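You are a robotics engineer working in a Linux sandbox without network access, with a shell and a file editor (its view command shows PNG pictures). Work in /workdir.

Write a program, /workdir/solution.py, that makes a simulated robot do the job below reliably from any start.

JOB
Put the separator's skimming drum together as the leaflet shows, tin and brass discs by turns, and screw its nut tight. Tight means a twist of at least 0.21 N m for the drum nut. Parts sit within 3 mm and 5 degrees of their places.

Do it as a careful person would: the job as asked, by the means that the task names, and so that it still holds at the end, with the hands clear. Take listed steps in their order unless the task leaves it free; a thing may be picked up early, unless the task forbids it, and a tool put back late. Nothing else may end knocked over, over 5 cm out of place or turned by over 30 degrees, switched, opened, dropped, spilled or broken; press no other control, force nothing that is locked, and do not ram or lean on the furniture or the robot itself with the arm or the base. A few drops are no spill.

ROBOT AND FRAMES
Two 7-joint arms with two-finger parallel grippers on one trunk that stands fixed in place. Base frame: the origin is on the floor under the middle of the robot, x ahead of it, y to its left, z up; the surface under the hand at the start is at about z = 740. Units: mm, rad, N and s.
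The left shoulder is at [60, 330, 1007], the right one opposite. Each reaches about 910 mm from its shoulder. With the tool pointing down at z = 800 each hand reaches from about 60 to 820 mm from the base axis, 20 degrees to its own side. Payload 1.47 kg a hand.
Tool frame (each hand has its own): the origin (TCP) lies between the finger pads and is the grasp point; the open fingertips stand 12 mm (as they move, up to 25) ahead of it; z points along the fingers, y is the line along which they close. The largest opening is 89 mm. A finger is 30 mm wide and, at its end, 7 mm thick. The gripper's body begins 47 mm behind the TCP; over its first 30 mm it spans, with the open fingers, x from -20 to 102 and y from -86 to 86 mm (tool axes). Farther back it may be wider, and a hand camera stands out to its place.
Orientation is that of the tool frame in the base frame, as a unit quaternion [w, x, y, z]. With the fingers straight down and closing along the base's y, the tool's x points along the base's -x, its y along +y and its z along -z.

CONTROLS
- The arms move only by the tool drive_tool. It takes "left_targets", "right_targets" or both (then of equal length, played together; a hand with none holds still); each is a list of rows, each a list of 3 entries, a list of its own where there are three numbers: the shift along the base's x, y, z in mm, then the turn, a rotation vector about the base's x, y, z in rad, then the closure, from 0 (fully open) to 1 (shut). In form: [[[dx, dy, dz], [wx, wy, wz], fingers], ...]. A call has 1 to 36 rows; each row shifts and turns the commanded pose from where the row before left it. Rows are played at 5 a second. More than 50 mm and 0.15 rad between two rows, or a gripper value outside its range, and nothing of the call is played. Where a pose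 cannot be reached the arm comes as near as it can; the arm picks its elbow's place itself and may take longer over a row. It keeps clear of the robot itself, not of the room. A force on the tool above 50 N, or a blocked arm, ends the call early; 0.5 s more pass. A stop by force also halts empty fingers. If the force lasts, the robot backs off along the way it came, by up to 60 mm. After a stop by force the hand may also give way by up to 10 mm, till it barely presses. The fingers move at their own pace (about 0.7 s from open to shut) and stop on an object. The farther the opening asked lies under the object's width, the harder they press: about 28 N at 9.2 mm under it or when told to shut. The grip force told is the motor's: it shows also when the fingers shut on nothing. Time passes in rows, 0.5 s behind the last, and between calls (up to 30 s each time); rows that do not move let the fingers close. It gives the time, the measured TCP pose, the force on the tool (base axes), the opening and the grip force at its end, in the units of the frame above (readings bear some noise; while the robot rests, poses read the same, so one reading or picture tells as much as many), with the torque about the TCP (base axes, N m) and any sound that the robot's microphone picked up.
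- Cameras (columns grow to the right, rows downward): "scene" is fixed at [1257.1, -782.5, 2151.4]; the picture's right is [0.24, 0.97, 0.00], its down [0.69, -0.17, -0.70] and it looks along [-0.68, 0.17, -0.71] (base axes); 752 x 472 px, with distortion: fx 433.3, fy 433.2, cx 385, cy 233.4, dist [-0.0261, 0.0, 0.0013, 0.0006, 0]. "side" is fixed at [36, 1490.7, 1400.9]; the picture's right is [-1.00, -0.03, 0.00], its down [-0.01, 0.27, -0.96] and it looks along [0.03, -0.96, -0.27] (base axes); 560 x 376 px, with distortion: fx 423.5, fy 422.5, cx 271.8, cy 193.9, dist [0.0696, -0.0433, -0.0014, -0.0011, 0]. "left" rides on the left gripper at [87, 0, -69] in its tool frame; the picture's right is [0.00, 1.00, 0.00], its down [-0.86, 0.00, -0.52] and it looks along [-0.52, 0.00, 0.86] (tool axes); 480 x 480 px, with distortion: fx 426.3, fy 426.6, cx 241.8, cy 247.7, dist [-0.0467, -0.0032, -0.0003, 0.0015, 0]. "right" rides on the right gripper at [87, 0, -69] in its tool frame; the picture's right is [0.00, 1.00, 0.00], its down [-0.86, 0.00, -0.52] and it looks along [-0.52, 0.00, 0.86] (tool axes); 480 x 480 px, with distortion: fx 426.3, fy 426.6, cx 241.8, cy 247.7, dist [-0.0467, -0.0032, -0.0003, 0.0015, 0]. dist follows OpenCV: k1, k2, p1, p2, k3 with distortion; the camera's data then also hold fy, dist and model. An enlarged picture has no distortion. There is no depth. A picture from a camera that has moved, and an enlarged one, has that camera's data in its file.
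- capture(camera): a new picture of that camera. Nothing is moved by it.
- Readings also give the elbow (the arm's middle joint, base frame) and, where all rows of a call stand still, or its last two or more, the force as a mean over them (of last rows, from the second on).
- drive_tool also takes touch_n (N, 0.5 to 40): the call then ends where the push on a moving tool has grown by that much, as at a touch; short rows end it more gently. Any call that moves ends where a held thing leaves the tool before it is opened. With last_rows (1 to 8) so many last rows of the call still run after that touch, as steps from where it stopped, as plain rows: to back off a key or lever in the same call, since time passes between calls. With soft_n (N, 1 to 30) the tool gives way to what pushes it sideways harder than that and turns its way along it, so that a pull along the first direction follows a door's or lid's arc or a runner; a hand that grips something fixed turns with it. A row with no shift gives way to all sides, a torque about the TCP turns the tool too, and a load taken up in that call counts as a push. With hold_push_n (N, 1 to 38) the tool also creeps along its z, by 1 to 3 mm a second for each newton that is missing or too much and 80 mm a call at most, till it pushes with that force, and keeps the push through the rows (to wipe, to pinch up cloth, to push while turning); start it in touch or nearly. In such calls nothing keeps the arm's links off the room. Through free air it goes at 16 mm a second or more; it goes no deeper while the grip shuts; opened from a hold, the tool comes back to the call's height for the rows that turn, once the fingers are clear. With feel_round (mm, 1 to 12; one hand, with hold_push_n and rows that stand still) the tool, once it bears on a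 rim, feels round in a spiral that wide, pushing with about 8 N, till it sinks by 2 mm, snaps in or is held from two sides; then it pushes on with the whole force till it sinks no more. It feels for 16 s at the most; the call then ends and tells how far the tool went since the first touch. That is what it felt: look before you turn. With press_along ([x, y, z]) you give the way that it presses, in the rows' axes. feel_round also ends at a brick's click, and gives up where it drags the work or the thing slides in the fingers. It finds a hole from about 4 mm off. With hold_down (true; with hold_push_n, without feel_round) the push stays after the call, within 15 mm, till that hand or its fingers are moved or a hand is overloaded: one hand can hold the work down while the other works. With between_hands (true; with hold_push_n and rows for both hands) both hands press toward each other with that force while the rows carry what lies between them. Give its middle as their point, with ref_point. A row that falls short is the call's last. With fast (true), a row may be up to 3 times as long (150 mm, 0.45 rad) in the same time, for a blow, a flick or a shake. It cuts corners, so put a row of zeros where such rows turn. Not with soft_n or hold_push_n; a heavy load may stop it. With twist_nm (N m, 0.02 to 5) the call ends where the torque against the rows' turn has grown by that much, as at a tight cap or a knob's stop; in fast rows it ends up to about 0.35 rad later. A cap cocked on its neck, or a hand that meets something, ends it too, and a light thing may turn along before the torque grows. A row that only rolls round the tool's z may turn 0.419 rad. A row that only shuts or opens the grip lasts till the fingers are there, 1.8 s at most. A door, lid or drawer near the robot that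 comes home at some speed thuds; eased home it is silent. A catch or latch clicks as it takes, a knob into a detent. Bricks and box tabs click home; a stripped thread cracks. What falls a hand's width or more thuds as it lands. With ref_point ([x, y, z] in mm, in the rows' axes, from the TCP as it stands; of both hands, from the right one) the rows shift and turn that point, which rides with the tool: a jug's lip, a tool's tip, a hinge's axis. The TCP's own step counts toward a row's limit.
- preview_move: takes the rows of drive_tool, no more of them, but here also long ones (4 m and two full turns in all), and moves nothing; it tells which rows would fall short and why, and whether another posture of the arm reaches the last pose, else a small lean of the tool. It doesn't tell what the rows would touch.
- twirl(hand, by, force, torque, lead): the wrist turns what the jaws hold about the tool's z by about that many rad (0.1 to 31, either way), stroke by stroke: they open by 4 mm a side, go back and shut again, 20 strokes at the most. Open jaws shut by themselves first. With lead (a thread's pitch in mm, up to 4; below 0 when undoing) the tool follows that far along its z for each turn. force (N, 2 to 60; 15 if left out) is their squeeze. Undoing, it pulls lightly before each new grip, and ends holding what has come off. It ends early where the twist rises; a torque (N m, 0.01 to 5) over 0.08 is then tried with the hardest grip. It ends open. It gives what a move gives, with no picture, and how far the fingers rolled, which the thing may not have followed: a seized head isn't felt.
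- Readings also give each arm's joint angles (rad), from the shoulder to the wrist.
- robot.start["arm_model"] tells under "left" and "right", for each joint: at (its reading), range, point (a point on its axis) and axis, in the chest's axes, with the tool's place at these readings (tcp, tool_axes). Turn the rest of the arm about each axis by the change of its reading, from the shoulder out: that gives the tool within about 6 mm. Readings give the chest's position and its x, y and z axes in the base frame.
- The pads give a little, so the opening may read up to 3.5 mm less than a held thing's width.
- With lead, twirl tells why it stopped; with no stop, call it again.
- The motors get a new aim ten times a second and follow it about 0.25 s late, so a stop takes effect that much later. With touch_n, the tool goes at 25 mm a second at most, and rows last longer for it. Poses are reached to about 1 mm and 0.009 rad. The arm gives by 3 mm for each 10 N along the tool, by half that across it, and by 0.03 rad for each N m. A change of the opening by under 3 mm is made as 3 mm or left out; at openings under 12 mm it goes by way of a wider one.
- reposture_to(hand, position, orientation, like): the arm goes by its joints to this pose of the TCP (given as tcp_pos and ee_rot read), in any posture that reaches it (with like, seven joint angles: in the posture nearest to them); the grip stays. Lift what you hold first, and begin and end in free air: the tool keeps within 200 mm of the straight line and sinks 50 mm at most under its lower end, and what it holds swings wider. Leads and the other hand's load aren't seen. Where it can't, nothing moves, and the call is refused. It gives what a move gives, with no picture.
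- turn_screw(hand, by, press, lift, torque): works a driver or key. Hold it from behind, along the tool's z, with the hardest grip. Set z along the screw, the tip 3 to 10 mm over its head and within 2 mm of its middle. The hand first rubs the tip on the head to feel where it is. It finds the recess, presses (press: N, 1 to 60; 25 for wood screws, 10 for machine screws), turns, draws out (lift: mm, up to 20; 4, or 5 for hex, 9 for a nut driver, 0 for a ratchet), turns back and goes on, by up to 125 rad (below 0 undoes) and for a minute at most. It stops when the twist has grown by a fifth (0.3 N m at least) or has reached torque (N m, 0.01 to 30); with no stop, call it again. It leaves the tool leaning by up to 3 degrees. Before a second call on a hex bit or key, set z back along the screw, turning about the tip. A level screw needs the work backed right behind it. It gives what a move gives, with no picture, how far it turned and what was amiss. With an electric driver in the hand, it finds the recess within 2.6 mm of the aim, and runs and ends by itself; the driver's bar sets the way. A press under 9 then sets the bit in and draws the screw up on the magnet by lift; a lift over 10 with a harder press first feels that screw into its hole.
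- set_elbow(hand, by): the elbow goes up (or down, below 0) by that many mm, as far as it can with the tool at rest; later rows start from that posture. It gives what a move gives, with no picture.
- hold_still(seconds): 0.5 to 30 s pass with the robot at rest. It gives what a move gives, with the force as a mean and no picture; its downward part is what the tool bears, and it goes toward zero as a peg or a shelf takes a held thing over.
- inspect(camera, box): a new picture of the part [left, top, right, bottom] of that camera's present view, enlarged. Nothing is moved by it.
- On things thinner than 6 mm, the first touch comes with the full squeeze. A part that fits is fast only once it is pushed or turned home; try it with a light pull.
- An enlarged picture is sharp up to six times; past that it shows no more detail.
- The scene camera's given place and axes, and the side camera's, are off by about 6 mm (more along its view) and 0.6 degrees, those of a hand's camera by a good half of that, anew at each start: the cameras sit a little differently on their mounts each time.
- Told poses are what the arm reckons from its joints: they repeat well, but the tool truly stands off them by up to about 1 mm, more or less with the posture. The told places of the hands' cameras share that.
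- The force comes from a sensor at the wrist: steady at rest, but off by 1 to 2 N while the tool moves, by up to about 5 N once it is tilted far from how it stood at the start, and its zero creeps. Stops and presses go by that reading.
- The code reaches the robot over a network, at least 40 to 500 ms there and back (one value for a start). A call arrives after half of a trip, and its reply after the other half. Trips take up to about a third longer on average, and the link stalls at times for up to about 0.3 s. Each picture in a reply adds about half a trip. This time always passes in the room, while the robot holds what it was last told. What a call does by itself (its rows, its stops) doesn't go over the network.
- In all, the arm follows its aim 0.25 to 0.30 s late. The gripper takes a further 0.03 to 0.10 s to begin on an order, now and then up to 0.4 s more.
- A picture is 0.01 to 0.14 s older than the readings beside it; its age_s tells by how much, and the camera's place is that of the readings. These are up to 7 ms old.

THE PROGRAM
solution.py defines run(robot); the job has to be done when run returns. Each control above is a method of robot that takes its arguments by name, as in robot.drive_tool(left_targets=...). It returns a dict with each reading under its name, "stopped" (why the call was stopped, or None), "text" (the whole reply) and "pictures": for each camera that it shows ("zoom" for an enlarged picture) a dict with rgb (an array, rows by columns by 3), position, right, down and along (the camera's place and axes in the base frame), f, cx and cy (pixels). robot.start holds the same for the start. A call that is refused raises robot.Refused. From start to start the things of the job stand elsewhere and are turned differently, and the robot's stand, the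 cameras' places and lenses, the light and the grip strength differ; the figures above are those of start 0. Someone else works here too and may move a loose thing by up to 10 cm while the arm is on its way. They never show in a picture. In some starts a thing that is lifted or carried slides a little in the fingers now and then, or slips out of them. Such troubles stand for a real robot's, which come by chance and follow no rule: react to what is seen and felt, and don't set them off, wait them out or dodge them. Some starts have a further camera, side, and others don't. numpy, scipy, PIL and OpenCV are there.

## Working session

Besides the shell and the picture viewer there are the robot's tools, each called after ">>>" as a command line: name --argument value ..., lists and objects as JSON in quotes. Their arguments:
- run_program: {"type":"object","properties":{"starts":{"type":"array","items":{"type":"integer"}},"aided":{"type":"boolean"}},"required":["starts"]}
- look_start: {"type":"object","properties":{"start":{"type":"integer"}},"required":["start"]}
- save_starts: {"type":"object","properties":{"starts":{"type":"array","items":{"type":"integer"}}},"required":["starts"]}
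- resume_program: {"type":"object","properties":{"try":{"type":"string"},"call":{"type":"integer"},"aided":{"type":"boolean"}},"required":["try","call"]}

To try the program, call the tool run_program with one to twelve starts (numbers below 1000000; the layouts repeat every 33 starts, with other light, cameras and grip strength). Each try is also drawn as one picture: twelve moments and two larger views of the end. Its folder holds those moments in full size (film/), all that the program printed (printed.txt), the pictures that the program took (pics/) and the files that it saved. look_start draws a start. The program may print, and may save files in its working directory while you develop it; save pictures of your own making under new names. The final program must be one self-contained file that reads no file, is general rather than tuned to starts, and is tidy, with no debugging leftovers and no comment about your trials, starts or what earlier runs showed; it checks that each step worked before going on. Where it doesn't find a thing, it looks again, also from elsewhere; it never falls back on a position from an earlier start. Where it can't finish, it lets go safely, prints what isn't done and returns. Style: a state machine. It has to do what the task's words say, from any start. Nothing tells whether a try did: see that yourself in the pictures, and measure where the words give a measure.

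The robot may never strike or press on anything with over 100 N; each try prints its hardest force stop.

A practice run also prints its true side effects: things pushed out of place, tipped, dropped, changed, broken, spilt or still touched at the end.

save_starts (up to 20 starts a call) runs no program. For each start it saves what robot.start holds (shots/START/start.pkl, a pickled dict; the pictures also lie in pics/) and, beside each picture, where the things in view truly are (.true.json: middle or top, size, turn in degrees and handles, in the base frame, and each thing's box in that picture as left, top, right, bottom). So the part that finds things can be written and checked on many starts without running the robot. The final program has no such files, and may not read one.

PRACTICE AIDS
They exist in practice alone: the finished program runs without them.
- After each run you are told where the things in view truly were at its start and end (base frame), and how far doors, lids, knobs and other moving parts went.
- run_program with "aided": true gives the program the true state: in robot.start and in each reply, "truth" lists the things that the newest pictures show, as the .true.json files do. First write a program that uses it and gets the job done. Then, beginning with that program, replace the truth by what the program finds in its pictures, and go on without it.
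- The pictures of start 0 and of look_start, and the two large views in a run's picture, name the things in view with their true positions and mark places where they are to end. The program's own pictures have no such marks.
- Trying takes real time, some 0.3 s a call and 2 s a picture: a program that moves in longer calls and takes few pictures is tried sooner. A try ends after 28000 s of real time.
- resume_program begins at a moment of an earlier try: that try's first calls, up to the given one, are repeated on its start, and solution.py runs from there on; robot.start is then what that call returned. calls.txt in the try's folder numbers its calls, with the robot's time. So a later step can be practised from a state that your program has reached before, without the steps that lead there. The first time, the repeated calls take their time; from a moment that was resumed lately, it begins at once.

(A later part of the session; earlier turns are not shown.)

```bash
cd /workdir && ls && python3 drops.py 049 -v | head -100
```

```text
__pycache__
allside.py
chk.py
chkstat.py
col.py
dev.py
devhook.py
dots.py
drops.py
e1.py
e2.py
ends.py
errs.py
ex2.py
explore1.py
explore2.py
instest.py
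kin.py
kin_explore.py
leads.py
lib.py
lineup.py
mk.sh
mont.py
nutfit.py
nutside.py
pics
plan2.py
plantest.py
pt.py
pt2.py
pt3.py
refit.py
relstat.py
requal.py
runs
seq.sh
shots
slides.py
sol_final1.py
sol_final2.py
solution.py
src
src_v1
src_v2
start0
t1.py
t2.py
t3.py
t_deep.txt
t_drop1.txt
t_drop2.txt
t_drop3.txt
t_drop4.txt
t_drop5.txt
t_nutflip.txt
t_ring.txt
t_yaw.txt
tints.py
under.py
v1.py
v2.py
v3.py
v4.py
v5.py
v6.py
view
vp.py
yawhist.py
yawpics.py
049_start204 step 9 call 224 +395 [598.9, 9.5, 897.3] los (che nud)x25 giv GAVEUP drum hood missing drum hood tries 25
049_start204 step 9 call 644 +12 [600.5, 9.7, 879.6] ins rel che scr OK
049_start205 step 9 call 233 +70 [604.0, 10.4, 897.9] los che S giv GAVEUP drum hood missing drum hood tries 1
049_start205 step 9 call 318 +20 [770.7, -29.2, 887.0] los S PICK car ali
049_start205 step 9 call 339 +43 [600.5, 10.9, 880.3] los che S giv GAVEUP drum nut missing drum nut tries 1
049_start206 step 9 call 248 +45 [605.0, 59.4, 900.5] los che S PICK los S PICK car
049_start206 step 9 call 294 +396 [592.1, 64.3, 897.6] los (che nud)x25 giv GAVEUP drum hood missing drum hood tries 25
049_start206 step 9 call 705 +15 [599.2, 58.9, 896.7] los che PICK car
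049_start206 step 9 call 721 +19 [605.0, 58.5, 892.2] los che PICK car
049_start206 step 9 call 741 +15 [605.5, 56.0, 891.6] los che PICK car
049_start206 step 9 call 757 +3 [604.5, 57.6, 892.3] los che scr OK
049_start207 step 9 call 224 +28 [626.1, 91.4, 900.5] los che S PICK car
049_start207 step 9 call 253 +395 [595.8, 114.1, 898.4] los (che nud)x25 giv GAVEUP drum hood missing drum hood tries 25
049_start207 step 9 call 659 +3 [599.6, 110.5, 895.3] los che scr OK
{'drops': 14, 'bad': 5}
```

```bash
cd /workdir && cat src/40_job.py
```

```text
class Job:
    """The state machine. Each state is a method that gives the next one."""

    def __init__(self, robot):
        self.robot = robot
        self.arms = [Arm(robot, "left"), Arm(robot, "right")]
        self.arm = None            # the arm that is over the board
        self.foot = None
        self.loose = []            # parts that lie about
        self.pegs = []
        self.rails = []            # where the ring lay
        self.dots = 0.0            # heading of the discs' dots
        self.askew = 0.0           # the turn that lines up the top disc's dots
        self.step = 0
        self.tries = self.jams = 0
        self.failed = []           # attitudes of the hand that did not work at this step
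        self.grasp = None
        self.held = None           # the part in the fingers, in the tool frame
        self.caught = None         # the part where it has caught on the spindle or the foot
        self.last_seen = None      # where to begin a search
        self.upset = False         # whether parts that were in their places may have left them
        self.run_down = 0.0        # how far the nut has gone down the thread
        self.twirls = 0
        self.resists = False       # whether the nut stopped the last twirl

    # What is known of the scene

    @property
    def kind(self):
        return STEPS[self.step][0]

    @property
    def top(self):
        return self.foot.p + SPINDLE_TOP * UP

    @property
    def board(self):
        return self.foot.p[2] + BOARD

    @property
    def place(self):
        return Body(self.kind, self.foot.p + (STEPS[self.step][1] - self.run_down) * UP)

    @property
    def stack(self):
        return [Body(kind, self.foot.p + height * UP) for kind, height in STEPS[:self.step]]

    def bodies(self, but=None):
        socket = Body(SOCKET, self.foot.p + (BOARD + SOCKET.shape.half) * UP)
        return [b for b in (self.foot, socket, *self.stack, *self.loose, *self.pegs) if b is not but]

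    def missing(self):
        """A kind of which fewer parts are known to lie about than are still needed, or None."""
        needed = [kind for kind, _ in STEPS[self.step:]]
        return next((kind for kind in needed if needed.count(kind) > sum(b.kind is kind for b in self.loose)), None)

    def room(self, p, R, opening, points):
        """The hand's clearance from the points and from the leaflet that leans behind the board."""
        x, _, z = (p + corners(R, opening) - self.foot.p).reshape(-1, 3).T
        return min(clearance(p, R, opening, points), ((z - TABLE) - (x - LEAFLET)).min() / math.sqrt(2))

    # Moving about

    def use(self, arm):
        """Make way for one arm over the board."""
        if self.arm not in (None, arm):
            self.park(self.arm)
        self.arm = arm

    def cruising(self, R):
        """The height at which the hand, turned as R, and what it holds pass over the spindle."""
        if self.foot is None:
            return 0.0
        held = -self.held.carried(0, R).surface[:, 2].min() if self.held else 0
        return self.top[2] + 20 + max(lowest_height(R, 0), held)

    def rise(self, arm, height):
        if arm.p[2] < height - 8:
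            arm.move([*arm.p[:2], height], step=25)

    def park(self, arm):
        self.rise(arm, self.cruising(arm.R))
        p, R = arm.shoulder + [490, arm.sign * 70, -10], attitude(math.pi)
        if self.foot is not None:
            arm.move(p, R)
        if self.foot is None or abs(arm.read("joint angles")[2]) > 0.9 or not arm.is_at(p, R):
            arm.jump(p, R)

    def travel(self, p, R, **how):
        """Bring the working arm to a pose, passing over the spindle; gives whether it got there."""
        arm = self.arm
        if apart(p, arm.p) + 100 * angle_between(R, arm.R) > 25:
            height = max(self.cruising(arm.R), self.cruising(R))
            self.rise(arm, height)
            if p[2] < height - 10:
                arm.move([*p[:2], height], R, **how)
                if not arm.is_at([*p[:2], height], R):
                    return False
        arm.move(p, R, rest=2, **how)
        return arm.is_at(p, R)

    def look_down(self, spot, height, aside=0):
        """A picture of a spot by the nearest arm, from as straight above it, or above its side, as the arm can get."""
        self.use(min(self.arms, key=lambda arm: abs(arm.shoulder[1] - spot[1]) - 80 * (arm is self.arm)))
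        arm, eye = self.arm, np.array([spot[0], spot[1] + aside, height], float)
        for _ in range(20):
            R = attitude(math.pi, math.atan2(max(eye[0] - spot[0], 0), height - TABLETOP) - CAMERA_SLANT)
            p = eye - R @ arm.mount[0]
            if arm.can_reach(p, R):
                break
            eye += 15 * unit(level(eye - arm.shoulder)) * np.sign(600 - apart(eye, arm.shoulder))
        if not self.travel(p, R, opening=FULL_OPENING):
            self.park(arm)
            self.travel(p, R)
        return arm.look()

    def look_at_drum(self, yaw, height=45):
        self.travel(self.top + height * UP, attitude(math.radians(yaw)), opening=FULL_OPENING)
        return self.arm.look()

    # Finding things

    def spot(self, view, kind, height):
        """The upright things of a kind in a picture from above, whose middles are at about this height."""
        radius, rim = kind.rim
        fits = [fit(Body(kind, p - rim * UP), [view], (3, 10, 0.02)) for p in view.circles(radius, height + rim)]
        return [b for b in fits if b.quality > 0.5 and view.colour(b) == kind.colour and abs(b.p[2] - height) < 30]

    def confirm(self, body, view, others=()):
        """The fitted body, a disc turned by its dots, or None if the picture doesn't bear it out."""
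        if body.quality < 0.5 or view.colour(body, others) != body.kind.colour:
            return None
        return body.kind in DISCS and turned_by_dots(body, view, others) or body

    def follow(self, body, view, doubt, others=()):
        """The body's pose in a new picture, or None if it is not there."""
        return self.confirm(fit(body, [view], doubt, others), view, others)

    def examine(self, kind, places):
        """Look closely, from two sides, for a part that may lie any way up near one of the places."""
        views = [self.look_down(places[0], self.board + 245, aside) for aside in (-55, 55)]
        others = self.bodies()
        body = max((fit_any_way(kind, p, views, others) for p in places), key=lambda b: b.quality)
        if body.quality < 0.53 or body.surface[:, 2].min() < self.foot.p[2] + TABLE - 6:
            return None
        if any(b.kind is kind and np.linalg.norm(body.p - b.p) < 6 for b in others):
            return None
        for view in views:
            if self.confirm(body, view, others):
                seen = turned_by_dots(body, view, others) if kind in DISCS and body.tilt < 0.7 else body
                if seen:
                    return seen
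        return None

    def track_foot(self, view, part):
        for doubt in ((2, 1.5, 0), (8, 1.5, 0)):
            found = fit(self.foot, [view], doubt, [*self.stack, part])
            if found.quality > 0.55 and abs(found.p[2] - self.foot.p[2]) < 4:
                self.foot = Body(FOOT, found.p)
                return

    def calibrate(self, arm):
        """Find how the camera sits on the hand, from views of the foot and a touch on its spindle."""
        self.use(arm)
        views = [self.look_at_drum(yaw, height) for yaw, height in ((180, 120), (100, 55), (180, 55), (260, 55))]
        marks, mount, foot = np.array([SPINDLE_TOP * UP, FOOT.rim[1] * UP]), arm.mount, self.foot.p

        def mounted(x):
            return mount[0] + x[:3], mount[1] @ turn(x[3:6])

        def misfit(x, pixels, touched):
            errors = [x[:3] / 4, x[3:6] / 0.007, [(foot[2] + x[8] - touched) / 0.1 if touched else 0]]
            for view, seen in zip(views, pixels):
                view.set_mount(mounted(x))
                errors.append((view.project(foot + x[6:] + marks) - seen).ravel() * 1.5)
            return np.concatenate(errors)

        x, touched = np.zeros(9), None
        for doubt in ((6, 8, 0), (1.5, 1.5, 0), (0.7, 0.7, 0)):
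            if doubt[0] < 1:
                self.travel(self.top + (fingertip(0) + 14) * UP, attitude(math.pi), opening=0)
                stopped = arm.move(arm.p - 34 * UP, step=2, touch_n=2.5)
                touched = arm.p[2] - fingertip(0) - SPINDLE_TOP
                arm.move(arm.p + 35 * UP)
                if not stopped:
                    return False
            fits = [fit(Body(FOOT, foot + x[6:]), [view], doubt) for view in views]
            pixels = [view.project(b.p + marks) for view, b in zip(views, fits)]
            x = least_squares(misfit, x, args=(pixels, touched), loss="soft_l1").x
            error = np.abs(misfit(x, pixels, touched)[7:]).max()
            if error > 8:
                return False
            self.foot = Body(FOOT, foot + x[6:])
        arm.mount = mounted(x)
        return error < 4 and min(b.quality for b in fits) > 0.5

    # The part in the hand

    def holding(self):
        return self.arm.opening > max(self.kind.width - SQUEEZE, 0) + 3

    def measure_held(self, view):
        """Measure how the part sits in the fingers; gives how far it has slid, or None if it can't be made out."""
        before = self.held.carried(view.p, view.R)
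        doubt = (2.5, 0.1 if self.kind is RING else 2.5, 0.07)   # a pinched ring is out of round: its size tells no distance
        seen = self.follow(before, view, doubt) or self.confirm(fit_any_way(self.kind, before.p, [view], ()), view)
        if seen is None:
            return None
        self.held = seen.relative(view.p, view.R)
        return seen.moved_from(before)

    def fitting_pose(self, arm, held, R, gap=None):
        """The hand's pose with the held part in its place, or by a gap over the spindle; None if there is none."""
        if held.axis[2] > -math.cos(0.55):
            return None
        R = turn(swing(R @ held.axis, UP)) @ R
        turns = np.radians(np.arange(-180, 180, 15))
        if held.kind in DISCS:
            turns = wrap(self.dots - held.carried(0, R).heading + np.radians([0, 120, 240]))
        for yaw in sorted(turns, key=abs):
            turned = turn(yaw * UP) @ R
            p = self.place.p - turned @ held.p
            if all(arm.can_reach(p + z * UP, turned) for z in (0, 90)):
                return p if gap is None else self.top + (gap + held.shape.half) * UP - turned @ held.p, turned
        return None

    # Planning

    def plan_grasp(self, part):
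        """The best way to take a part: from its top, else from its bottom to hand it over, else to set it upright."""
        points = np.concatenate([b.surface for b in self.bodies(but=part)])
        floor = self.board
        if part.surface[:, 2].min() < self.board - 7:
            floor, points = self.foot.p[2] + TABLE, np.concatenate([points, self.foot.p + BOARD_TOP])
        options = []
        frames = (part.R, np.eye(3)) if part.kind is RING else (part.R,)   # a leaning ring can be pinched from above too
        for frame, lean, yaw in itertools.product(frames, np.arange(-26, 26) * 0.12, np.radians(np.arange(0, 360, 15))):
            R = frame @ attitude(yaw, lean)
            slant = math.acos(np.clip(-R[2, 2], -1, 1))
            if slant < 1.0:
                askew = abs(wrap(lean, math.pi))
                cost = 10 * askew + 8 * (abs(lean) > 2) if askew < 0.5 else 16 + 10 * abs(lean - np.mean(STEEPEST))
                cost += 3 * slant + 10 * abs(R[2, 1]) - 0.5 * R[0, 0] + 6 * sum(angle_between(R, F) < 0.4 for F in self.failed)
                cost += 16 * (frame is not part.R)
                walls = (-1, 1) if part.kind is RING else (0,)
                shifts = (0, -8, 8) if lean == 0 and part.kind is not RING else (0,)
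                options += [(cost + abs(shift) / 2 + apart(part.p, arm.shoulder) / 100, Grasp(arm, part, R, wall, shift, floor))
                            for arm, wall, shift in itertools.product(self.arms, walls, shifts) if askew < 0.5 or not wall]
        best, least = None, math.inf
        for cost, grasp in sorted(options, key=lambda option: option[0]):
            if cost > least:
                break
            arm, p, R = grasp.arm, grasp.p, grasp.R
            if p[2] < floor + lowest_height(R, grasp.opening) or not all(arm.can_reach(p + z * UP, R) for z in (0, 100)):
                continue
            room = min(self.room(p + back * grasp.away, R, grasp.opening, points) for back in (0, 25))
            cost += max(0, 14 - room) ** 2 / 25 + 8 * (self.fitting_pose(arm, part.relative(p, R), R) is None)
            if room > 1 and cost < least:
                best, least = grasp, cost
        return best

    def plan_set_down(self):
        """The hand's pose that sets the held part on a free spot of the board, as upright as may be; or None."""
        arm, held = self.arm, self.held
        points = np.concatenate([b.surface for b in self.bodies()])
        lean = np.clip(math.atan2(-held.axis[0], -held.axis[2]), *STEEPEST)
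        best, least = None, math.inf
        for x, y in itertools.product(range(-60, 141, 20), range(-240, 241, 30)):
            spot = self.foot.p + [x, y, BOARD]
            free = min([apart(points, spot).min(), *(apart(p, spot) - 35 for p in self.rails)]) - held.shape.radius
            for yaw in np.radians(np.arange(0, 360, 20)) if free > 12 else ():
                R = attitude(yaw, lean)
                part = held.carried(0, R)
                p = spot - level(part.p) + max(-part.surface[:, 2].min(), lowest_height(R, FULL_OPENING)) * UP
                cost = max(0, 40 - free) / 4 + apart(spot, arm.p) / 100 + angle_between(R, arm.R)
                cost += 6 * sum(angle_between(R, F) < 0.4 for F in self.failed)
                if cost < least and all(arm.can_reach(p + z * UP, R) for z in (0, 120)):
                    room = self.room(p, R, held.kind.width + 16, points)
                    if room > 5 and cost + (20 - room) / 2 < least:
                        best, least = (p, R), cost + (20 - room) / 2
        return best

    # The states

    def start(self):
        for arm in self.arms:
            self.park(arm)
        return self.find_foot

    def find_foot(self):
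        for spot in ((660, 30), (660, 230), (660, -200), (500, -100), (500, 150)):
            feet = self.spot(self.look_down(spot, TABLETOP + 420), FOOT, TABLETOP - TABLE)
            if feet:
                self.foot = Body(FOOT, max(feet, key=lambda b: b.quality).p)
                if all(self.calibrate(arm) or self.calibrate(arm) for arm in self.arms):
                    return self.survey
        return self.give_up

    def survey(self):
        """Find the parts that stand on the board."""
        found = []
        for lookout in LOOKOUTS[:2]:
            view = self.look_down(self.foot.p[:2] + lookout, self.board + 400)
            for kind, height in ((RING, 10), (TIN, 23), (BRASS, 23), (DIVIDER, 27), (HOOD, 29), (NUT, 7)):
< truncated lines 307-346 >
...ext part and how to take it."""
        self.tries += 1
        if self.tries > TRIES:
            return self.give_up
        if self.missing():
            return self.search
        parts = sorted((b for b in self.loose if b.kind is self.kind), key=lambda b: apart(b.p, self.foot.p))
        for part in sorted(parts, key=lambda b: any(apart(b.p, peg.p) < 5 for peg in self.pegs)):
            self.grasp = self.plan_grasp(part)
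            if self.grasp:
                return self.approach
        self.loose.remove(parts[0])
        self.last_seen = parts[0].p
        return self.choose

    def approach(self):
        """Come down over the part in stages, and see at each that it is still where it was."""
        grasp, part, planned = self.grasp, self.grasp.part, replace(self.grasp.part)
        self.use(grasp.arm)
        hover = part.surface[:, 2].max() - grasp.tips + 12
        for back, leeway in ((max(self.cruising(grasp.R) - 9 - grasp.p[2], hover + 30), 8), (hover, 4)):
            if not self.travel(grasp.p + back * grasp.away, grasp.R, opening=grasp.opening):
                self.failed.append(grasp.R)
                self.park(self.arm)
                return self.choose
            seen = self.follow(part, self.arm.look(), (3, 3, 0.04), self.bodies(but=part))
            self.last_seen = part.p
            if seen is None:
                self.loose.remove(part)
                return self.choose
            part.p, part.R = seen.p, seen.R
            if seen.moved_from(planned) > leeway:
                return self.choose
        return self.grip

    def grip(self):
        """Put the fingers round the part, feeling for the surface under a flat one, and shut them."""
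        arm, grasp, kind = self.arm, self.grasp, self.kind
        p = grasp.p
        arm.move(p + ((arm.p - p) @ grasp.away) * grasp.away, grasp.R)
        if kind is RING or grasp.tips < grasp.floor + 2:
            if not arm.move(p + 5 * grasp.away, touch_n=4):
                arm.move(p - 4 * grasp.away, step=1, touch_n=2)
            p = arm.p + 0.4 * UP
        else:
            arm.move(p, rest=2, touch_n=4)
        if arm.p[2] < grasp.p[2] + 3.5:
            arm.move(p, opening=kind.width - SQUEEZE, rest=3)
            if abs(arm.opening - kind.width) < 5.5:
                self.held = grasp.part.relative(arm.p, arm.R)
                self.loose.remove(grasp.part)
                hangs = kind is HOOD and np.linalg.norm(grasp.part.p - self.top) < kind.shape.radius + 10
                return self.draw_off if hangs else self.lift
            arm.move(opening=grasp.opening, rest=2)
        self.failed.append(grasp.R)
        arm.move(arm.p + 40 * grasp.away)
        return self.choose

    def lift(self):
        arm = self.arm
        arm.move(arm.p + 30 * UP, step=15)
        if self.holding():
            self.rise(arm, self.cruising(arm.R) - 8)
        if not self.holding():
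            return self.lost
        return self.turn_over if self.held.axis[2] > math.cos(0.55) else self.carry

    def draw_off(self):
        """Draw a hood that hangs askew off the spindle and set it aside: it may have taken discs with it."""
        arm = self.arm
        hood = self.held.carried(arm.p, arm.R)
        if hood.axis[2] > 0:
            arm.move(arm.p + (hood.local(self.top)[2] + hood.shape.half + 3) * hood.axis, step=6, touch_n=8)
        self.rise(arm, self.cruising(arm.R))
        if not self.holding():
            return self.lost
        self.set_down()
        self.step, self.upset = self.step - 1, True
        return self.check

    def turn_over(self):
        """Hold out a part that is upside down, for the other hand to take it by its top."""
        giver, kind = self.arm, self.kind
        taker = self.arms[giver is self.arms[0]]
        toward = unit(level(taker.shoulder - giver.shoulder))
        R = np.stack([UP, np.cross(toward, UP), toward], 1)
        giver.move((giver.shoulder + taker.shoulder) / 2 + [500, 0, 0], turn(swing(R @ self.held.axis, toward)) @ R, step=30, rest=2)
        if not self.holding():
            return self.lost
        self.measure_held(giver.look())
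        part = self.held.carried(giver.p, giver.R)
        across = unit(np.cross(part.axis, UP)) * toward[1]
        R = np.stack([across, np.cross(across, part.axis), -part.axis], 1)
        p = part.world((kind.band + fingertip(kind.width) - kind.depth) * UP)
        taker.move(p + 70 * part.axis, R, opening=kind.width + 18, rest=2)
        if taker.is_at(p + 70 * part.axis, R) and not taker.move(p, rest=2, touch_n=4) and self.holding():
            taker.move(opening=kind.width - SQUEEZE, rest=3)
            if abs(taker.opening - kind.width) < 5.5:
                self.held = part.relative(taker.p, taker.R)
                giver, taker = taker, giver
        taker.move(opening=kind.width + 18, rest=2)
        taker.move(taker.p - 80 * taker.R[:, 2])
        self.park(taker)
        self.arm = giver
        return self.carry if self.holding() else self.lost

    def carry(self):
        """Bring the part over the spindle, and measure it and the foot in one picture."""
        arm = self.arm
        pose = self.fitting_pose(arm, self.held, arm.R, gap=18)
        if pose is None:
            return self.set_down
        arm.move(*pose, step=30, rest=2)
        if not self.holding():
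            return self.lost
        view = arm.look()
        if self.measure_held(view) is None:
            return self.set_down
        self.track_foot(view, self.held.carried(view.p, view.R))
        return self.align

    def align(self):
        """Bring the part square over the spindle, till a picture shows that it has not slid meanwhile."""
        arm = self.arm
        for _ in range(4):
            pose = self.fitting_pose(arm, self.held, arm.R, gap=6)
            if pose is None:
                break
            arm.move(*pose, step=15, rest=2)
            if not self.holding():
                return self.lost
            slid = self.measure_held(arm.look())
            if slid is None or not arm.is_at(*pose):
                break
            if slid < 1.2 and self.fitting_pose(arm, self.held, arm.R):
                return self.insert
        return self.set_down

    def insert(self):
        """Lower the part along the spindle, as far as the hand has room, giving way to what is felt sideways."""
        arm, kind = self.arm, self.kind
        p, R = self.fitting_pose(arm, self.held, arm.R)
        p += min(self.jams % 3, 1) * 1.5 * turn(2.4 * self.jams * UP)[:, 0]
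        entered = p[2] + self.top[2] - 8 - self.place.p[2] - kind.shape.mouth
        deepest = self.top[2] - (KNUCKLE if kind is RING else PALM) + 3 + 40 * abs(R[2, 0])
        p[2] = max(p[2] + (4 if kind in DISCS else -1), deepest)
        drum = np.concatenate([b.surface for b in (self.foot, *self.stack)])
        while p[2] < entered and clearance(p, R, kind.width - 2, drum[apart(drum, self.top) > 12]) < 0:
            p[2] += 1
        if np.abs(p - arm.p)[:2].max() > 0.6:
            arm.move([*p[:2], arm.p[2]], R, rest=1)
        free = arm.read("force")
        for _ in range(4):
            entering = kind is not RING and p[2] < entered < arm.p[2] - 3
            arm.move([*p[:2], entered if entering else p[2]], R, step=4, rest=2, touch_n=10 if entering else 5)
            if not self.holding():
                return self.lost
            if arm.p[2] < p[2] + 3.5:
                return self.release
            push = level(arm.read("force") - free)
            if np.linalg.norm(push) > 1.2:
                p += unit(push) * min(0.3 + 0.15 * np.linalg.norm(push), 1.5)
                arm.move([*p[:2], arm.p[2]], R, rest=1)
        if kind is not RING and arm.p[2] < entered + 2:
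            return self.release   # pulled back up the spindle, it could bind and lift the foot out of its socket
        self.jams += 1
        return self.lift if self.jams % 3 else self.set_down

    def let_go(self):
        arm = self.arm
        self.last_seen, self.held = self.held.carried(arm.p, arm.R).p, None
        arm.move(opening=max(arm.opening, self.kind.width) + (6 if self.kind is RING else 10), rest=2)
        self.rise(arm, self.cruising(arm.R))

    def release(self):
        self.let_go()
        return self.check

    def lost(self):
        """The part has left the fingers."""
        self.let_go()
        return self.check if apart(self.last_seen, self.top) < (55 if self.kind is HOOD else 30) else self.choose

    def set_down(self):
        """Set the held part on the board, to take it afresh."""
        arm = self.arm
        for _ in range(4):
            pose = self.plan_set_down()
            if pose is None or not self.holding():
                break
            if self.travel(pose[0] + 25 * UP, pose[1]):
                arm.move(pose[0], step=3, rest=1, touch_n=3)
                break
            self.failed.append(pose[1])
        self.let_go()
        return self.choose

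    def check(self):
        """See that the part sits in its place; where one picture doesn't show that, look from the sides too."""
        kind, views = self.kind, []
        for yaw in (180, 110, 250):
            views.append(self.look_at_drum(yaw))
            self.track_foot(views[-1], self.place)
            place = self.place
            seen = self.confirm(fit(place, views, (1.5, 0.6 * kind.slack[1], 0.04), [self.foot]), views[-1], [self.foot])
            if seen and kind in DISCS:
                seen = turned_by_dots(seen, views[-1], [self.foot])
            if seen and np.less([apart(seen.p, place.p), abs(seen.p[2] - place.p[2]), seen.tilt], kind.slack).all():
                if kind is NUT:
                    self.run_down += place.p[2] - seen.p[2]
                    return self.screw
                self.askew = wrap(self.dots - seen.heading, 2 * math.pi / 3) if kind in DISCS else 0.0
                over_rim = place.p[2] + kind.band > self.foot.p[2] + FOOT.rim[1] + 2
                if abs(self.askew) > 0.055 and over_rim and self.tries < 6:
                    return self.line_up
                self.step, self.tries, self.jams, self.failed, self.upset = self.step + 1, 0, 0, [], False
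                return self.choose
        self.run_down = 0.0
        aside = [self.top + [x, y, -15] for x, y in ((25, 0), (-25, 0), (0, 25), (0, -25)) if kind is HOOD]
        seen = seen or self.examine(kind, [place.p + 5 * UP, self.top - 10 * UP, *aside])
        if seen:
            return self.take_stock(seen)
        if self.upset and self.step:
            self.step -= 1
            return self.check
        return self.choose

    def line_up(self):
        """Take the top disc by its rim and turn it till its dots lie over those of the others."""
        arm, kind = self.arm, self.kind
        self.tries += 1
        p = self.place.p + (kind.band + fingertip(kind.width)) * UP
        self.travel(p + 10 * UP, attitude(math.pi), opening=kind.width + 10)
        for depth in (2.2, 3.4):
            if arm.move(p - depth * UP, step=4, rest=2, touch_n=4):
                break
            arm.move(opening=kind.width - SQUEEZE, rest=3)
            by_rim = arm.opening > kind.width - 3
            if by_rim:
                arm.move(arm.p + UP, turn(self.askew * UP) @ arm.R, rest=2)
            arm.move(opening=kind.width + 10, rest=2)
            if by_rim:
                break
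        self.rise(arm, self.cruising(arm.R))
        return self.check

    def nudge(self):
        """With the edge of the shut fingers, press a cocked disc level, or push the ring or the hood to the middle."""
        self.tries += 1
        part = self.caught
        if self.tries > TRIES:
            return self.give_up
        if part.kind in DISCS:
            out = -unit(level(part.axis))
            end = level(self.foot.p + 17 * out) + (part.world(part.shape.mouth * UP)[2] - 4) * UP
            begin = level(end) + (part.surface[:, 2].max() + 6) * UP
        else:
            bottom = part.world(-part.shape.half * UP)
            out = unit(level(bottom - self.foot.p))
            edge = bottom + part.shape.radius * unit(out - (out @ part.axis) * part.axis) - self.foot.p
            if edge @ out > FOOT.shape.radius + 3:
                end = self.foot.p + (FOOT.shape.radius + 1) * out + (edge[2] - 1) * UP
            else:
                end = self.foot.p + (part.shape.radius + 0.3) * out + max(edge[2] - 2, FOOT.rim[1] + 1.2 + 0.5 * (self.tries % 3)) * UP
            begin = end + (edge @ out + 5 - apart(end, self.foot.p)) * out
        tcp = 15 * out + fingertip(0) * UP
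        for arm, sign in itertools.product(sorted(self.arms, key=lambda arm: arm is not self.arm), (1, -1)):
            R = attitude(math.atan2(sign * out[1], sign * out[0]))
            if arm.can_reach(begin + tcp, R) and arm.can_reach(begin + tcp + 60 * UP, R):
                self.use(arm)
                if self.travel(begin + tcp + 25 * UP, R, opening=0) and not arm.move(begin + tcp, rest=1, touch_n=3):
                    arm.move(end + tcp, step=1.5, rest=2, touch_n=4)
                    arm.move(begin + tcp)
                self.rise(arm, self.cruising(R))
                break
        return self.check

    def screw(self):
        """Turn the nut on till it is down on the hood and resists; where it resists too early, turn it back a little."""
        arm, nut = self.arm, self.place
        if self.resists and nut.p[2] < self.foot.p[2] + NUT_HOME + 2.5:
            self.step += 1
            return self.finish
        self.twirls += 1
        if self.twirls > 12:
            return self.give_up
        p = nut.p + (fingertip(NUT.width) - 3) * UP
        self.travel(p + 12 * UP, attitude(math.pi), opening=NUT.width + 14)
        arm.move(p, rest=2, touch_n=4)
        way = -0.4 if self.resists else 1
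        torque = np.interp(self.twirls, [4, 7], [TIGHT + 0.11, TIGHT + 0.04])
        stopped = arm.call("twirl", hand=arm.side, by=14 * way, force=15, torque=torque, lead=math.copysign(PITCH, way))["stopped"]
        self.resists = way > 0 and "torque" in (stopped or "")
        self.run_down += p[2] - arm.p[2]
        arm.move(opening=NUT.width + 14, rest=1)
        self.rise(arm, self.cruising(arm.R))
        return self.check

    def give_up(self):
        if self.held:
            self.rise(self.arm, self.cruising(self.arm.R))
            self.set_down()
        print("Not done:", ", ".join(kind.name for kind, _ in STEPS[self.step:]), "and tightening the nut")
        return self.finish

    def finish(self):
        if self.arm:
            self.park(self.arm)


def run(robot):
    job = Job(robot)
    state = job.start
    while state:
        try:
            state = state()
        except robot.Refused as refusal:
            print("A call was refused:", refusal)
            state = None if state in (job.give_up, job.finish) else job.give_up
```

```bash
cd /workdir && sed -n 300,350p src/40_job.py; cat t_drop5.txt; ls runs/049_start206; ls runs | tail -30
```

```text
    def survey(self):
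        """Find the parts that stand on the board."""
        found = []
        for lookout in LOOKOUTS[:2]:
            view = self.look_down(self.foot.p[:2] + lookout, self.board + 400)
            for kind, height in ((RING, 10), (TIN, 23), (BRASS, 23), (DIVIDER, 27), (HOOD, 29), (NUT, 7)):
                found += filter(None, (self.follow(b, view, (1, 2, 0.02)) for b in self.spot(view, kind, self.board + height)))
        for body in sorted(found, key=lambda b: -b.quality):
            if all(apart(body.p, b.p) > 0.8 * (body.shape.radius + b.shape.radius) for b in (self.foot, *self.loose)):
                self.loose.append(body)
        discs = [b for b in self.loose if b.kind in DISCS]
        headings = np.array([b.heading for b in discs])
        self.dots = min(headings, key=lambda h: np.abs(wrap(headings - h, 2 * math.pi / 3)).sum(), default=0.0)
        self.pegs = [Body(PEG, level(b.p) + (self.board + PEG.shape.half) * UP) for b in discs]
        self.rails = [b.p for b in self.loose if b.kind is RING]
        self.last_seen = self.foot.p
        return self.choose

    def search(self):
        """Look from one place after another for a part that is missing, whichever way it lies."""
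        kind = self.missing()
        for spot in (self.last_seen, *(self.foot.p[:2] + lookout for lookout in LOOKOUTS)):
            view, others = self.look_down(spot, self.board + 400), self.bodies()
            places = [p for p in view.patches(kind, self.board + 15)
                      if p[0] < self.foot.p[0] + LEAFLET + 30 and all(apart(p, b.p) > 12 for b in self.loose)]
            leads = [fit_any_way(kind, p, [view], others) for p in places[:6]]
            leads = [b for b in leads if b.quality > 0.45 and view.colour(b, others) == kind.colour]
            for lead in sorted(leads, key=lambda b: -b.quality)[:2]:
                body = self.examine(kind, [lead.p])
                if body:
                    return self.take_stock(body)
        return self.give_up

    def take_stock(self, body):
        """The state that deals with a part that has been found."""
        mouth = body.world(body.shape.mouth * UP)
        crossing = self.top + UP * ((mouth - self.top) @ body.axis) / max(body.axis[2], 0.01)
        on_spindle = crossing[2] < self.top[2] and np.linalg.norm(crossing - mouth) < body.shape.hole
        if on_spindle and body.tilt < 0.8 and body.kind is self.kind and body.kind is not NUT:
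            self.caught = body
            return self.nudge
        self.loose.append(body)
        return self.choose

    def choose(self):
        """Choose the next part and how to take it."""
        self.tries += 1
        if self.tries > TRIES:
            return self.give_up
        if self.missing():
_r=_random.Random(round(float(robot.start['left_tcp_pos'][0])*10))
_d=lambda:_r.choice([('carry',1,_r.uniform(.05,.95)),('carry',1,_r.uniform(.05,.95)),('carry',1,_r.uniform(.55,.95)),('lift',2,_r.uniform(.3,1)),('align',1,_r.uniform(.1,.6))])
_h=lambda:_r.choice([('carry',1,_r.uniform(.4,.75)),('carry',1,_r.uniform(.5,.8)),('carry',1,_r.uniform(.6,.9))])
for _k in range(11): _DROPS[_k]=[(_h if _k==9 else _d)() for _ in range({9:9,10:7}.get(_k,0))]
_ch=job.choose
def choose():
    if job.step==10 and _DROPS[9]:
        job.step=9; job.loose.append(job.place); _say('AGAIN')
    return _ch()
job.choose=choose
_lost=job.lost
def lost():
    job.tries=0; job.failed=[]; return _lost()
job.lost=lost
def screw():
    job.step+=1; return job.finish
job.screw=screw
_gu=job.give_up
def give_up():
    k=job.kind; _say('GAVEUP',k.name,'missing',job.missing() and job.missing().name,'tries',job.tries)
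    if job.held or k is NUT or job.missing() not in (None,k): return _gu()
    job.loose=[b for b in job.loose if b.kind is not k or any(apart(b.p,g.p)<5 for g in job.pegs)]
    del STEPS[job.step]
    for i in range(job.step,len(STEPS)):
        if k in DISCS and STEPS[i][0] in DISCS: STEPS[i]=(STEPS[i][0],STEPS[i][1]-3.85)
    for i in range(job.step,10): _DROPS[i]=_DROPS[i+1]
    job.tries=job.jams=0; job.failed=[]
    return job.choose
job.give_up=give_up
calls.txt
film.png
printed.txt
solution.py
trace.txt
042_start61
042_start63
042_start64
043_start60
043_start65
044_start60
044_start65
044_start66
045_start112
045_start113
045_start114
045_start115
045_start116
045_start117
045_start118
045_start119
045_start120
045_start121
045_start122
045_start123
046_start113
047_start113
048_start200
048_start201
048_start202
048_start203
049_start204
049_start205
049_start206
049_start207
```

```bash
cd /workdir && cat src/10_motion.py src/25_shapes.py src/30_plan.py
```

```text
"""Put the separator's skimming drum together and screw its nut tight.

The sealing ring, seven discs (tin and brass by turns), the dividing disc, the hood and the nut go onto the
spindle of the drum's foot. Every part is a solid of revolution, so it is found by fitting its outline to the
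edges in the hand cameras' pictures: where it lies, in the fingers, and again in its place.

The states of one part are choose, approach, grip, lift, carry, align, insert, release and check; the nut then
goes through screw and check till it is tight. A part that is moved, slips, tips over or catches leads to
search, lost, set_down, turn_over, draw_off, nudge or line_up, and from there back into that round.
"""

import contextlib
import itertools
import math
from dataclasses import dataclass, field, replace

import cv2
import numpy as np
from scipy.optimize import least_squares
from scipy.spatial.transform import Rotation

UP = np.array([0.0, 0.0, 1.0])
DOWN = np.diag([-1.0, 1.0, -1.0])
FULL_OPENING = 88.9
CAMERA_SLANT = 0.54          # angle between the fingers and the hand camera's line of sight
PALM, KNUCKLE = 47.0, 21.0   # how far behind the TCP the hand's body and the fingers' links begin


def turn(vector):
    return Rotation.from_rotvec(vector).as_matrix()


def turn_of(matrix):
    return Rotation.from_matrix(matrix).as_rotvec()


def unit(v):
    return v / np.maximum(np.linalg.norm(v, axis=-1, keepdims=True), 1e-9)


def level(v):
    return v * [1, 1, 0]


def apart(a, b):
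    """Level distance between two points."""
    return np.linalg.norm(level(a - b), axis=-1)


def angle_between(R1, R2):
    return np.linalg.norm(turn_of(R1 @ R2.T))


def wrap(angle, period=2 * math.pi):
    return (angle + period / 2) % period - period / 2


def swing(a, b):
    """Rotation vector of the shortest turn from direction a to direction b."""
    return unit(np.cross(a, b)) * math.atan2(np.linalg.norm(np.cross(a, b)), a @ b)


def attitude(yaw, lean=0.0):
    """Tool pointing down, its camera opposite to the heading yaw, its fingers leaning toward that heading."""
    return turn([0, 0, yaw]) @ turn([0, -lean, 0]) @ DOWN


def fingertip(opening):
    """How far the fingertips stand ahead of the TCP at this opening."""
    return 55 * math.sqrt(1 - ((opening - 88.8) / 110 + 0.6448) ** 2) - 30.04


def hand_boxes(opening):
    """The hand as boxes (low and high corner, tool frame); the first six are the fingers and their links."""
    w, t = opening / 2, fingertip(opening)
    finger = np.array([[[-15, w, t - 62], [15, w + 7, t]], [[-13, w, t - 62], [13, w + 17, t - 21]],
                       [[-11, w, -85], [11, w + 42, t - 45]]])
    rest = [[[-27, -50, -150], [27, 50, -47]], [[30, -14, -115], [102, 14, -64]],
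            [[-52, -17, -115], [-20, 17, -79]], [[-45, -45, -260], [45, 45, -150]]]
    return np.concatenate([finger, np.sort(finger * [1, -1, 1], axis=1), rest])


class Arm:
    """One arm: moves to absolute poses and keeps its last joint off its limits."""

    def __init__(self, robot, side):
        self.robot, self.side = robot, side
        self.sign = 1 if side == "left" else -1
        self.reading = robot.start
        model = robot.start["arm_model"][side]
        self.shoulder = np.array(model["point"][0]) + robot.start["chest position"]
        self.closure = 0.0
        camera = robot.start["pictures"][side]
        axes = Rotation.from_matrix(np.array([camera["right"], camera["down"], camera["along"]]).T).as_matrix()
        self.mount = self.R.T @ (camera["position"] - self.p), self.R.T @ axes

    def call(self, control, **arguments):
        self.reading = getattr(self.robot, control)(**arguments)
        return self.reading

    def read(self, name):
        return np.array(self.reading[f"{self.side}_{name}"], float)

    @property
    def p(self):
        return self.read("tcp_pos")

    @property
    def R(self):
        return Rotation.from_quat(self.read("ee_rot")[[1, 2, 3, 0]]).as_matrix()

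    @property
    def opening(self):
        return float(self.read("opening"))

    def is_at(self, p, R):
        return np.linalg.norm(self.p - p) < 5 and angle_between(self.R, R) < 0.05

    def look(self):
        picture = self.robot.capture(camera=self.side)["pictures"][self.side]
        return View(picture, self.p, self.R, self.opening, self.mount)

    def wrist(self, p, R):
        """Shoulder-to-wrist distance, wrist bend, first joint and last joint of the elbow-up posture for a pose."""
        z = R[:, 2]
        flange = p - 247 * z - self.shoulder
        heading = unit(level(flange))
        forearm = unit(heading - 0.45 * UP)
        out = unit(forearm - (forearm @ z) * z)
        roll = math.atan2(out @ R[:, 1], out @ R[:, 0]) * self.sign
        return np.linalg.norm(flange - 76 * out), math.acos(forearm @ z), -self.sign * math.atan2(heading[1], heading[0]), roll

    def can_reach(self, p, R):
        distance, bend, _, roll = self.wrist(p, R)
        return 330 < distance < 641 and bend > 0.45 and abs(roll) < 2.7

    def jump(self, p, R):
        """Go through free air to a pose, taking up the elbow-up posture."""
        distance, bend, first, last = self.wrist(p, R)
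        shoulder, elbow = (float(np.interp(distance, [350, 490, 610], angles)) for angles in ([0.0, 0.1, 0.9], [2.4, 1.85, 1.1]))
        quaternion = Rotation.from_matrix(R).as_quat()[[3, 0, 1, 2]]
        with contextlib.suppress(self.robot.Refused):
            self.call("reposture_to", hand=self.side, position=p.tolist(), orientation=quaternion.tolist(),
                      like=[first, shoulder, 0.0, elbow, 0.0, bend, last])

    def move(self, p=None, R=None, opening=None, step=40.0, rest=0, **guards):
        """Go straight to a pose; gives why the move was stopped, or None."""
        if opening is not None:
            self.closure = float(np.clip(1 - opening / FULL_OPENING, 0, 1))
        p0, R0 = self.p, self.R
        p = p0 if p is None else np.asarray(p, float)
        R = R0 if R is None else R
        tip = swing(R0[:, 2], R[:, 2])
        roll = turn_of((turn(tip) @ R0).T @ R)[2]
        now = self.read("joint angles")[6]
        end = now + wrap(self.wrist(p, turn(tip) @ R0)[3] - now) - self.sign * roll
        roll += self.sign * 2 * math.pi * round((end - self.wrist(p, R)[3]) / (2 * math.pi))
        n = max(1, math.ceil(np.linalg.norm(p - p0) / step), math.ceil(math.hypot(np.linalg.norm(tip), roll) / 0.14))
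        path = [turn(tip * i / n) @ R0 @ turn([0, 0, roll * i / n]) for i in range(n + 1)]
        rows = [[((p - p0) / n).tolist(), turn_of(b @ a.T).tolist(), self.closure] for a, b in zip(path, path[1:])]
        rows += [[[0, 0, 0], [0, 0, 0], self.closure]] * rest
        for i in range(0, len(rows), 36):
            if self.call("drive_tool", **{f"{self.side}_targets": rows[i:i + 36]}, **guards)["stopped"]:
                break
        return self.reading["stopped"]


@dataclass(eq=False)
class Kind:
    name: str
    colour: str
    shape: Shape
    rim: tuple = (0, 0)      # radius and height of the circle by which it is spotted from above
    band: float = 0.0        # height at which the fingers take it
    width: float = 0.0       # opening of the fingers on it
    depth: float = 0.0       # how far the fingertips go past that height where there is room
    reversible: bool = False
    slack: tuple = (2.3, 2.6, 0.06)   # how far aside, how far too high or low and how tilted it may look in its place


CONE = Shape((7.6, 5), (13.1, 5), (26.2, -9), (27.1, -9), (27.1, -6.4), (12.3, 9), (7.6, 9))
RING = Kind("sealing ring", "red", Shape(*[(30.5 + 2 * math.cos(a), 2 * math.sin(a)) for a in np.arange(16) * math.pi / 8]),
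            (30.5, 0), 0, 8.4, 2, True, (2.3, 2.3, 0.12))
TIN = Kind("tin disc", "grey", CONE, (27, -7), -7.7, 54, 6)
BRASS = replace(TIN, name="brass disc", colour="yellow")
DIVIDER = Kind("dividing disc", "blue", Shape((7.6, 1), (13.1, 1), (26.2, -13), (27.1, -13), (27.1, -10.4), (12.3, 5),
                                              (10.7, 5), (10.7, 13), (7.8, 13)), (27, -11), -11.7, 54, 6)
HOOD = Kind("drum hood", "grey", Shape((7.6, 21), (14, 21), (31, 4), (31, -29), (32.5, -29), (32.5, 4.8), (15, 21.8),
                                       (15, 28.4), (14.5, 29), (7.6, 29)), (32.5, 5), -6, 65, 10)
NUT = Kind("drum nut", "yellow", Shape((7.25, -6.5), (14.8, -6.5), (14.8, 5.6), (14.35, 6.5), (7.25, 6.5)),
           (14.7, 6), 0, 29.5, 5, True, (2.5, 6, 0.15))
FOOT = Kind("drum foot", "grey", Shape((0, -32.4), (36.8, -32.4), (37.5, -30), (37.5, -20.7), (35.3, -20.7), (33.8, -22.2),
                                       (33.8, -27.5), (27.5, -27.5), (26.3, -25), (21, -25), (12, -15.5), (12, -9.5), (7, -9.5),
                                       (7, 42.5), (4.9, 47.5), (3.8, 47.5), (0, 44)), (37.5, -21))
PEG = Kind("peg", "wood", Shape((0, -17), (10.5, -17), (10.5, 12), (6.3, 12), (6.3, 15), (4.2, 17), (0, 17)))
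SOCKET = Kind("socket", "wood", Shape((0, -8), (42, -8), (42, 8), (0, 8)))
DISCS = (TIN, BRASS, DIVIDER)

# The leaflet's order, and the height of each part's middle over the middle of the foot.
STEPS = [(RING, -25.7), *[((TIN, BRASS)[i % 2], -13.7 + 3.85 * i) for i in range(7)], (DIVIDER, 17.2), (HOOD, 5.3), (NUT, 50.0)]

# Heights over the middle of the foot.
NUT_HOME = 41.0
SPINDLE_TOP = 47.5
BOARD = -48.0
TABLE = -60.0

# Points all over the board, from the middle of the foot.
BOARD_TOP = np.array([(x, y, BOARD) for x in range(-100, 181, 5) for y in range(-280, 281, 5)])

TABLETOP = 740.0         # about how high the table is
LEAFLET = 187.0          # how far behind the foot the leaning leaflet meets the table
PITCH = 1.5              # of the spindle's thread
TIGHT = 0.21             # the least twist for the nut, N m
TRIES = 24               # for one part
SQUEEZE = 9.5            # how far under a part's width the fingers are told to shut
STEEPEST = (-1.4, 0.7)   # the leans between which the hand can come down to the board

# Places, from the foot, over which the camera looks for a part.
LOOKOUTS = [(85, -140), (85, 140), (-10, 0), (-50, -230), (-50, 230), (140, 0), (120, -340), (120, 340), (-150, -400), (-150, 400)]


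def clearance(p, R, opening, points):
    """Least distance from the hand at a pose to the points, below 0 inside it."""
    boxes = hand_boxes(opening)
    q = (points - p) @ R
    q = q[((q > boxes.min((0, 1)) - 20) & (q < boxes.max((0, 1)) + 20)).all(1), None]
    gap = np.maximum(boxes[:, 0] - q, q - boxes[:, 1])
    return float((np.linalg.norm(np.maximum(gap, 0), axis=2) + np.minimum(gap.max(2), 0)).min(initial=20))


def corners(R, opening):
    """The corners of each of the hand's boxes, from the TCP, with the hand turned as R."""
    boxes = hand_boxes(opening)
    return np.stack([boxes[:, pick, (0, 1, 2)] for pick in itertools.product((0, 1), repeat=3)], 1) @ R.T


def lowest_height(R, opening):
    """How high over a surface the TCP must stay: the fingers may come down to it, the rest of the hand not."""
    heights = corners(R, opening)[..., 2]
    return max(-heights[:6].min(), 7 - heights[6:].min())


@dataclass(eq=False)
class Grasp:
    arm: Arm
    part: Body
    R: np.ndarray
    wall: int      # for the ring, the side of it that the fingers pinch; 0 for a grip across the part
    shift: float   # how far the fingers stand off the part's middle, along their width, to keep clear of a neighbour
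    floor: float   # height of the surface under the part

    @property
    def opening(self):
        return min(self.part.kind.width + (12 if self.wall else 16), FULL_OPENING)

    @property
    def away(self):
        """The way from which the hand comes: as near to upward as keeps the fingers beside the part."""
        return unit(UP - self.R[2, 1] * self.R[:, 1])

    @property
    def p(self):
        """Where the TCP must be. Of a leaning finger, the lower corner takes the part."""
        kind, R = self.part.kind, self.R
        aside = R[:, 0] * np.clip(self.shift + 40 * R[2, 0], -8, 8)
        outward = self.wall * unit(np.cross(self.part.axis, np.cross(R[:, 1], self.part.axis)))
        p = self.part.world(kind.band * UP) + 28.3 * outward + aside + (kind.depth - fingertip(kind.width)) * R[:, 2]
        too_low = self.floor + 1 - p[2] - corners(R, kind.width)[:6, :, 2].min()
        return p + R[:, 2] * max(too_low, 0) / R[2, 2]

    @property
    def tips(self):
        """Height of the fingers' lowest corner."""
        return self.p[2] + corners(self.R, self.part.kind.width)[:6, :, 2].min()
```

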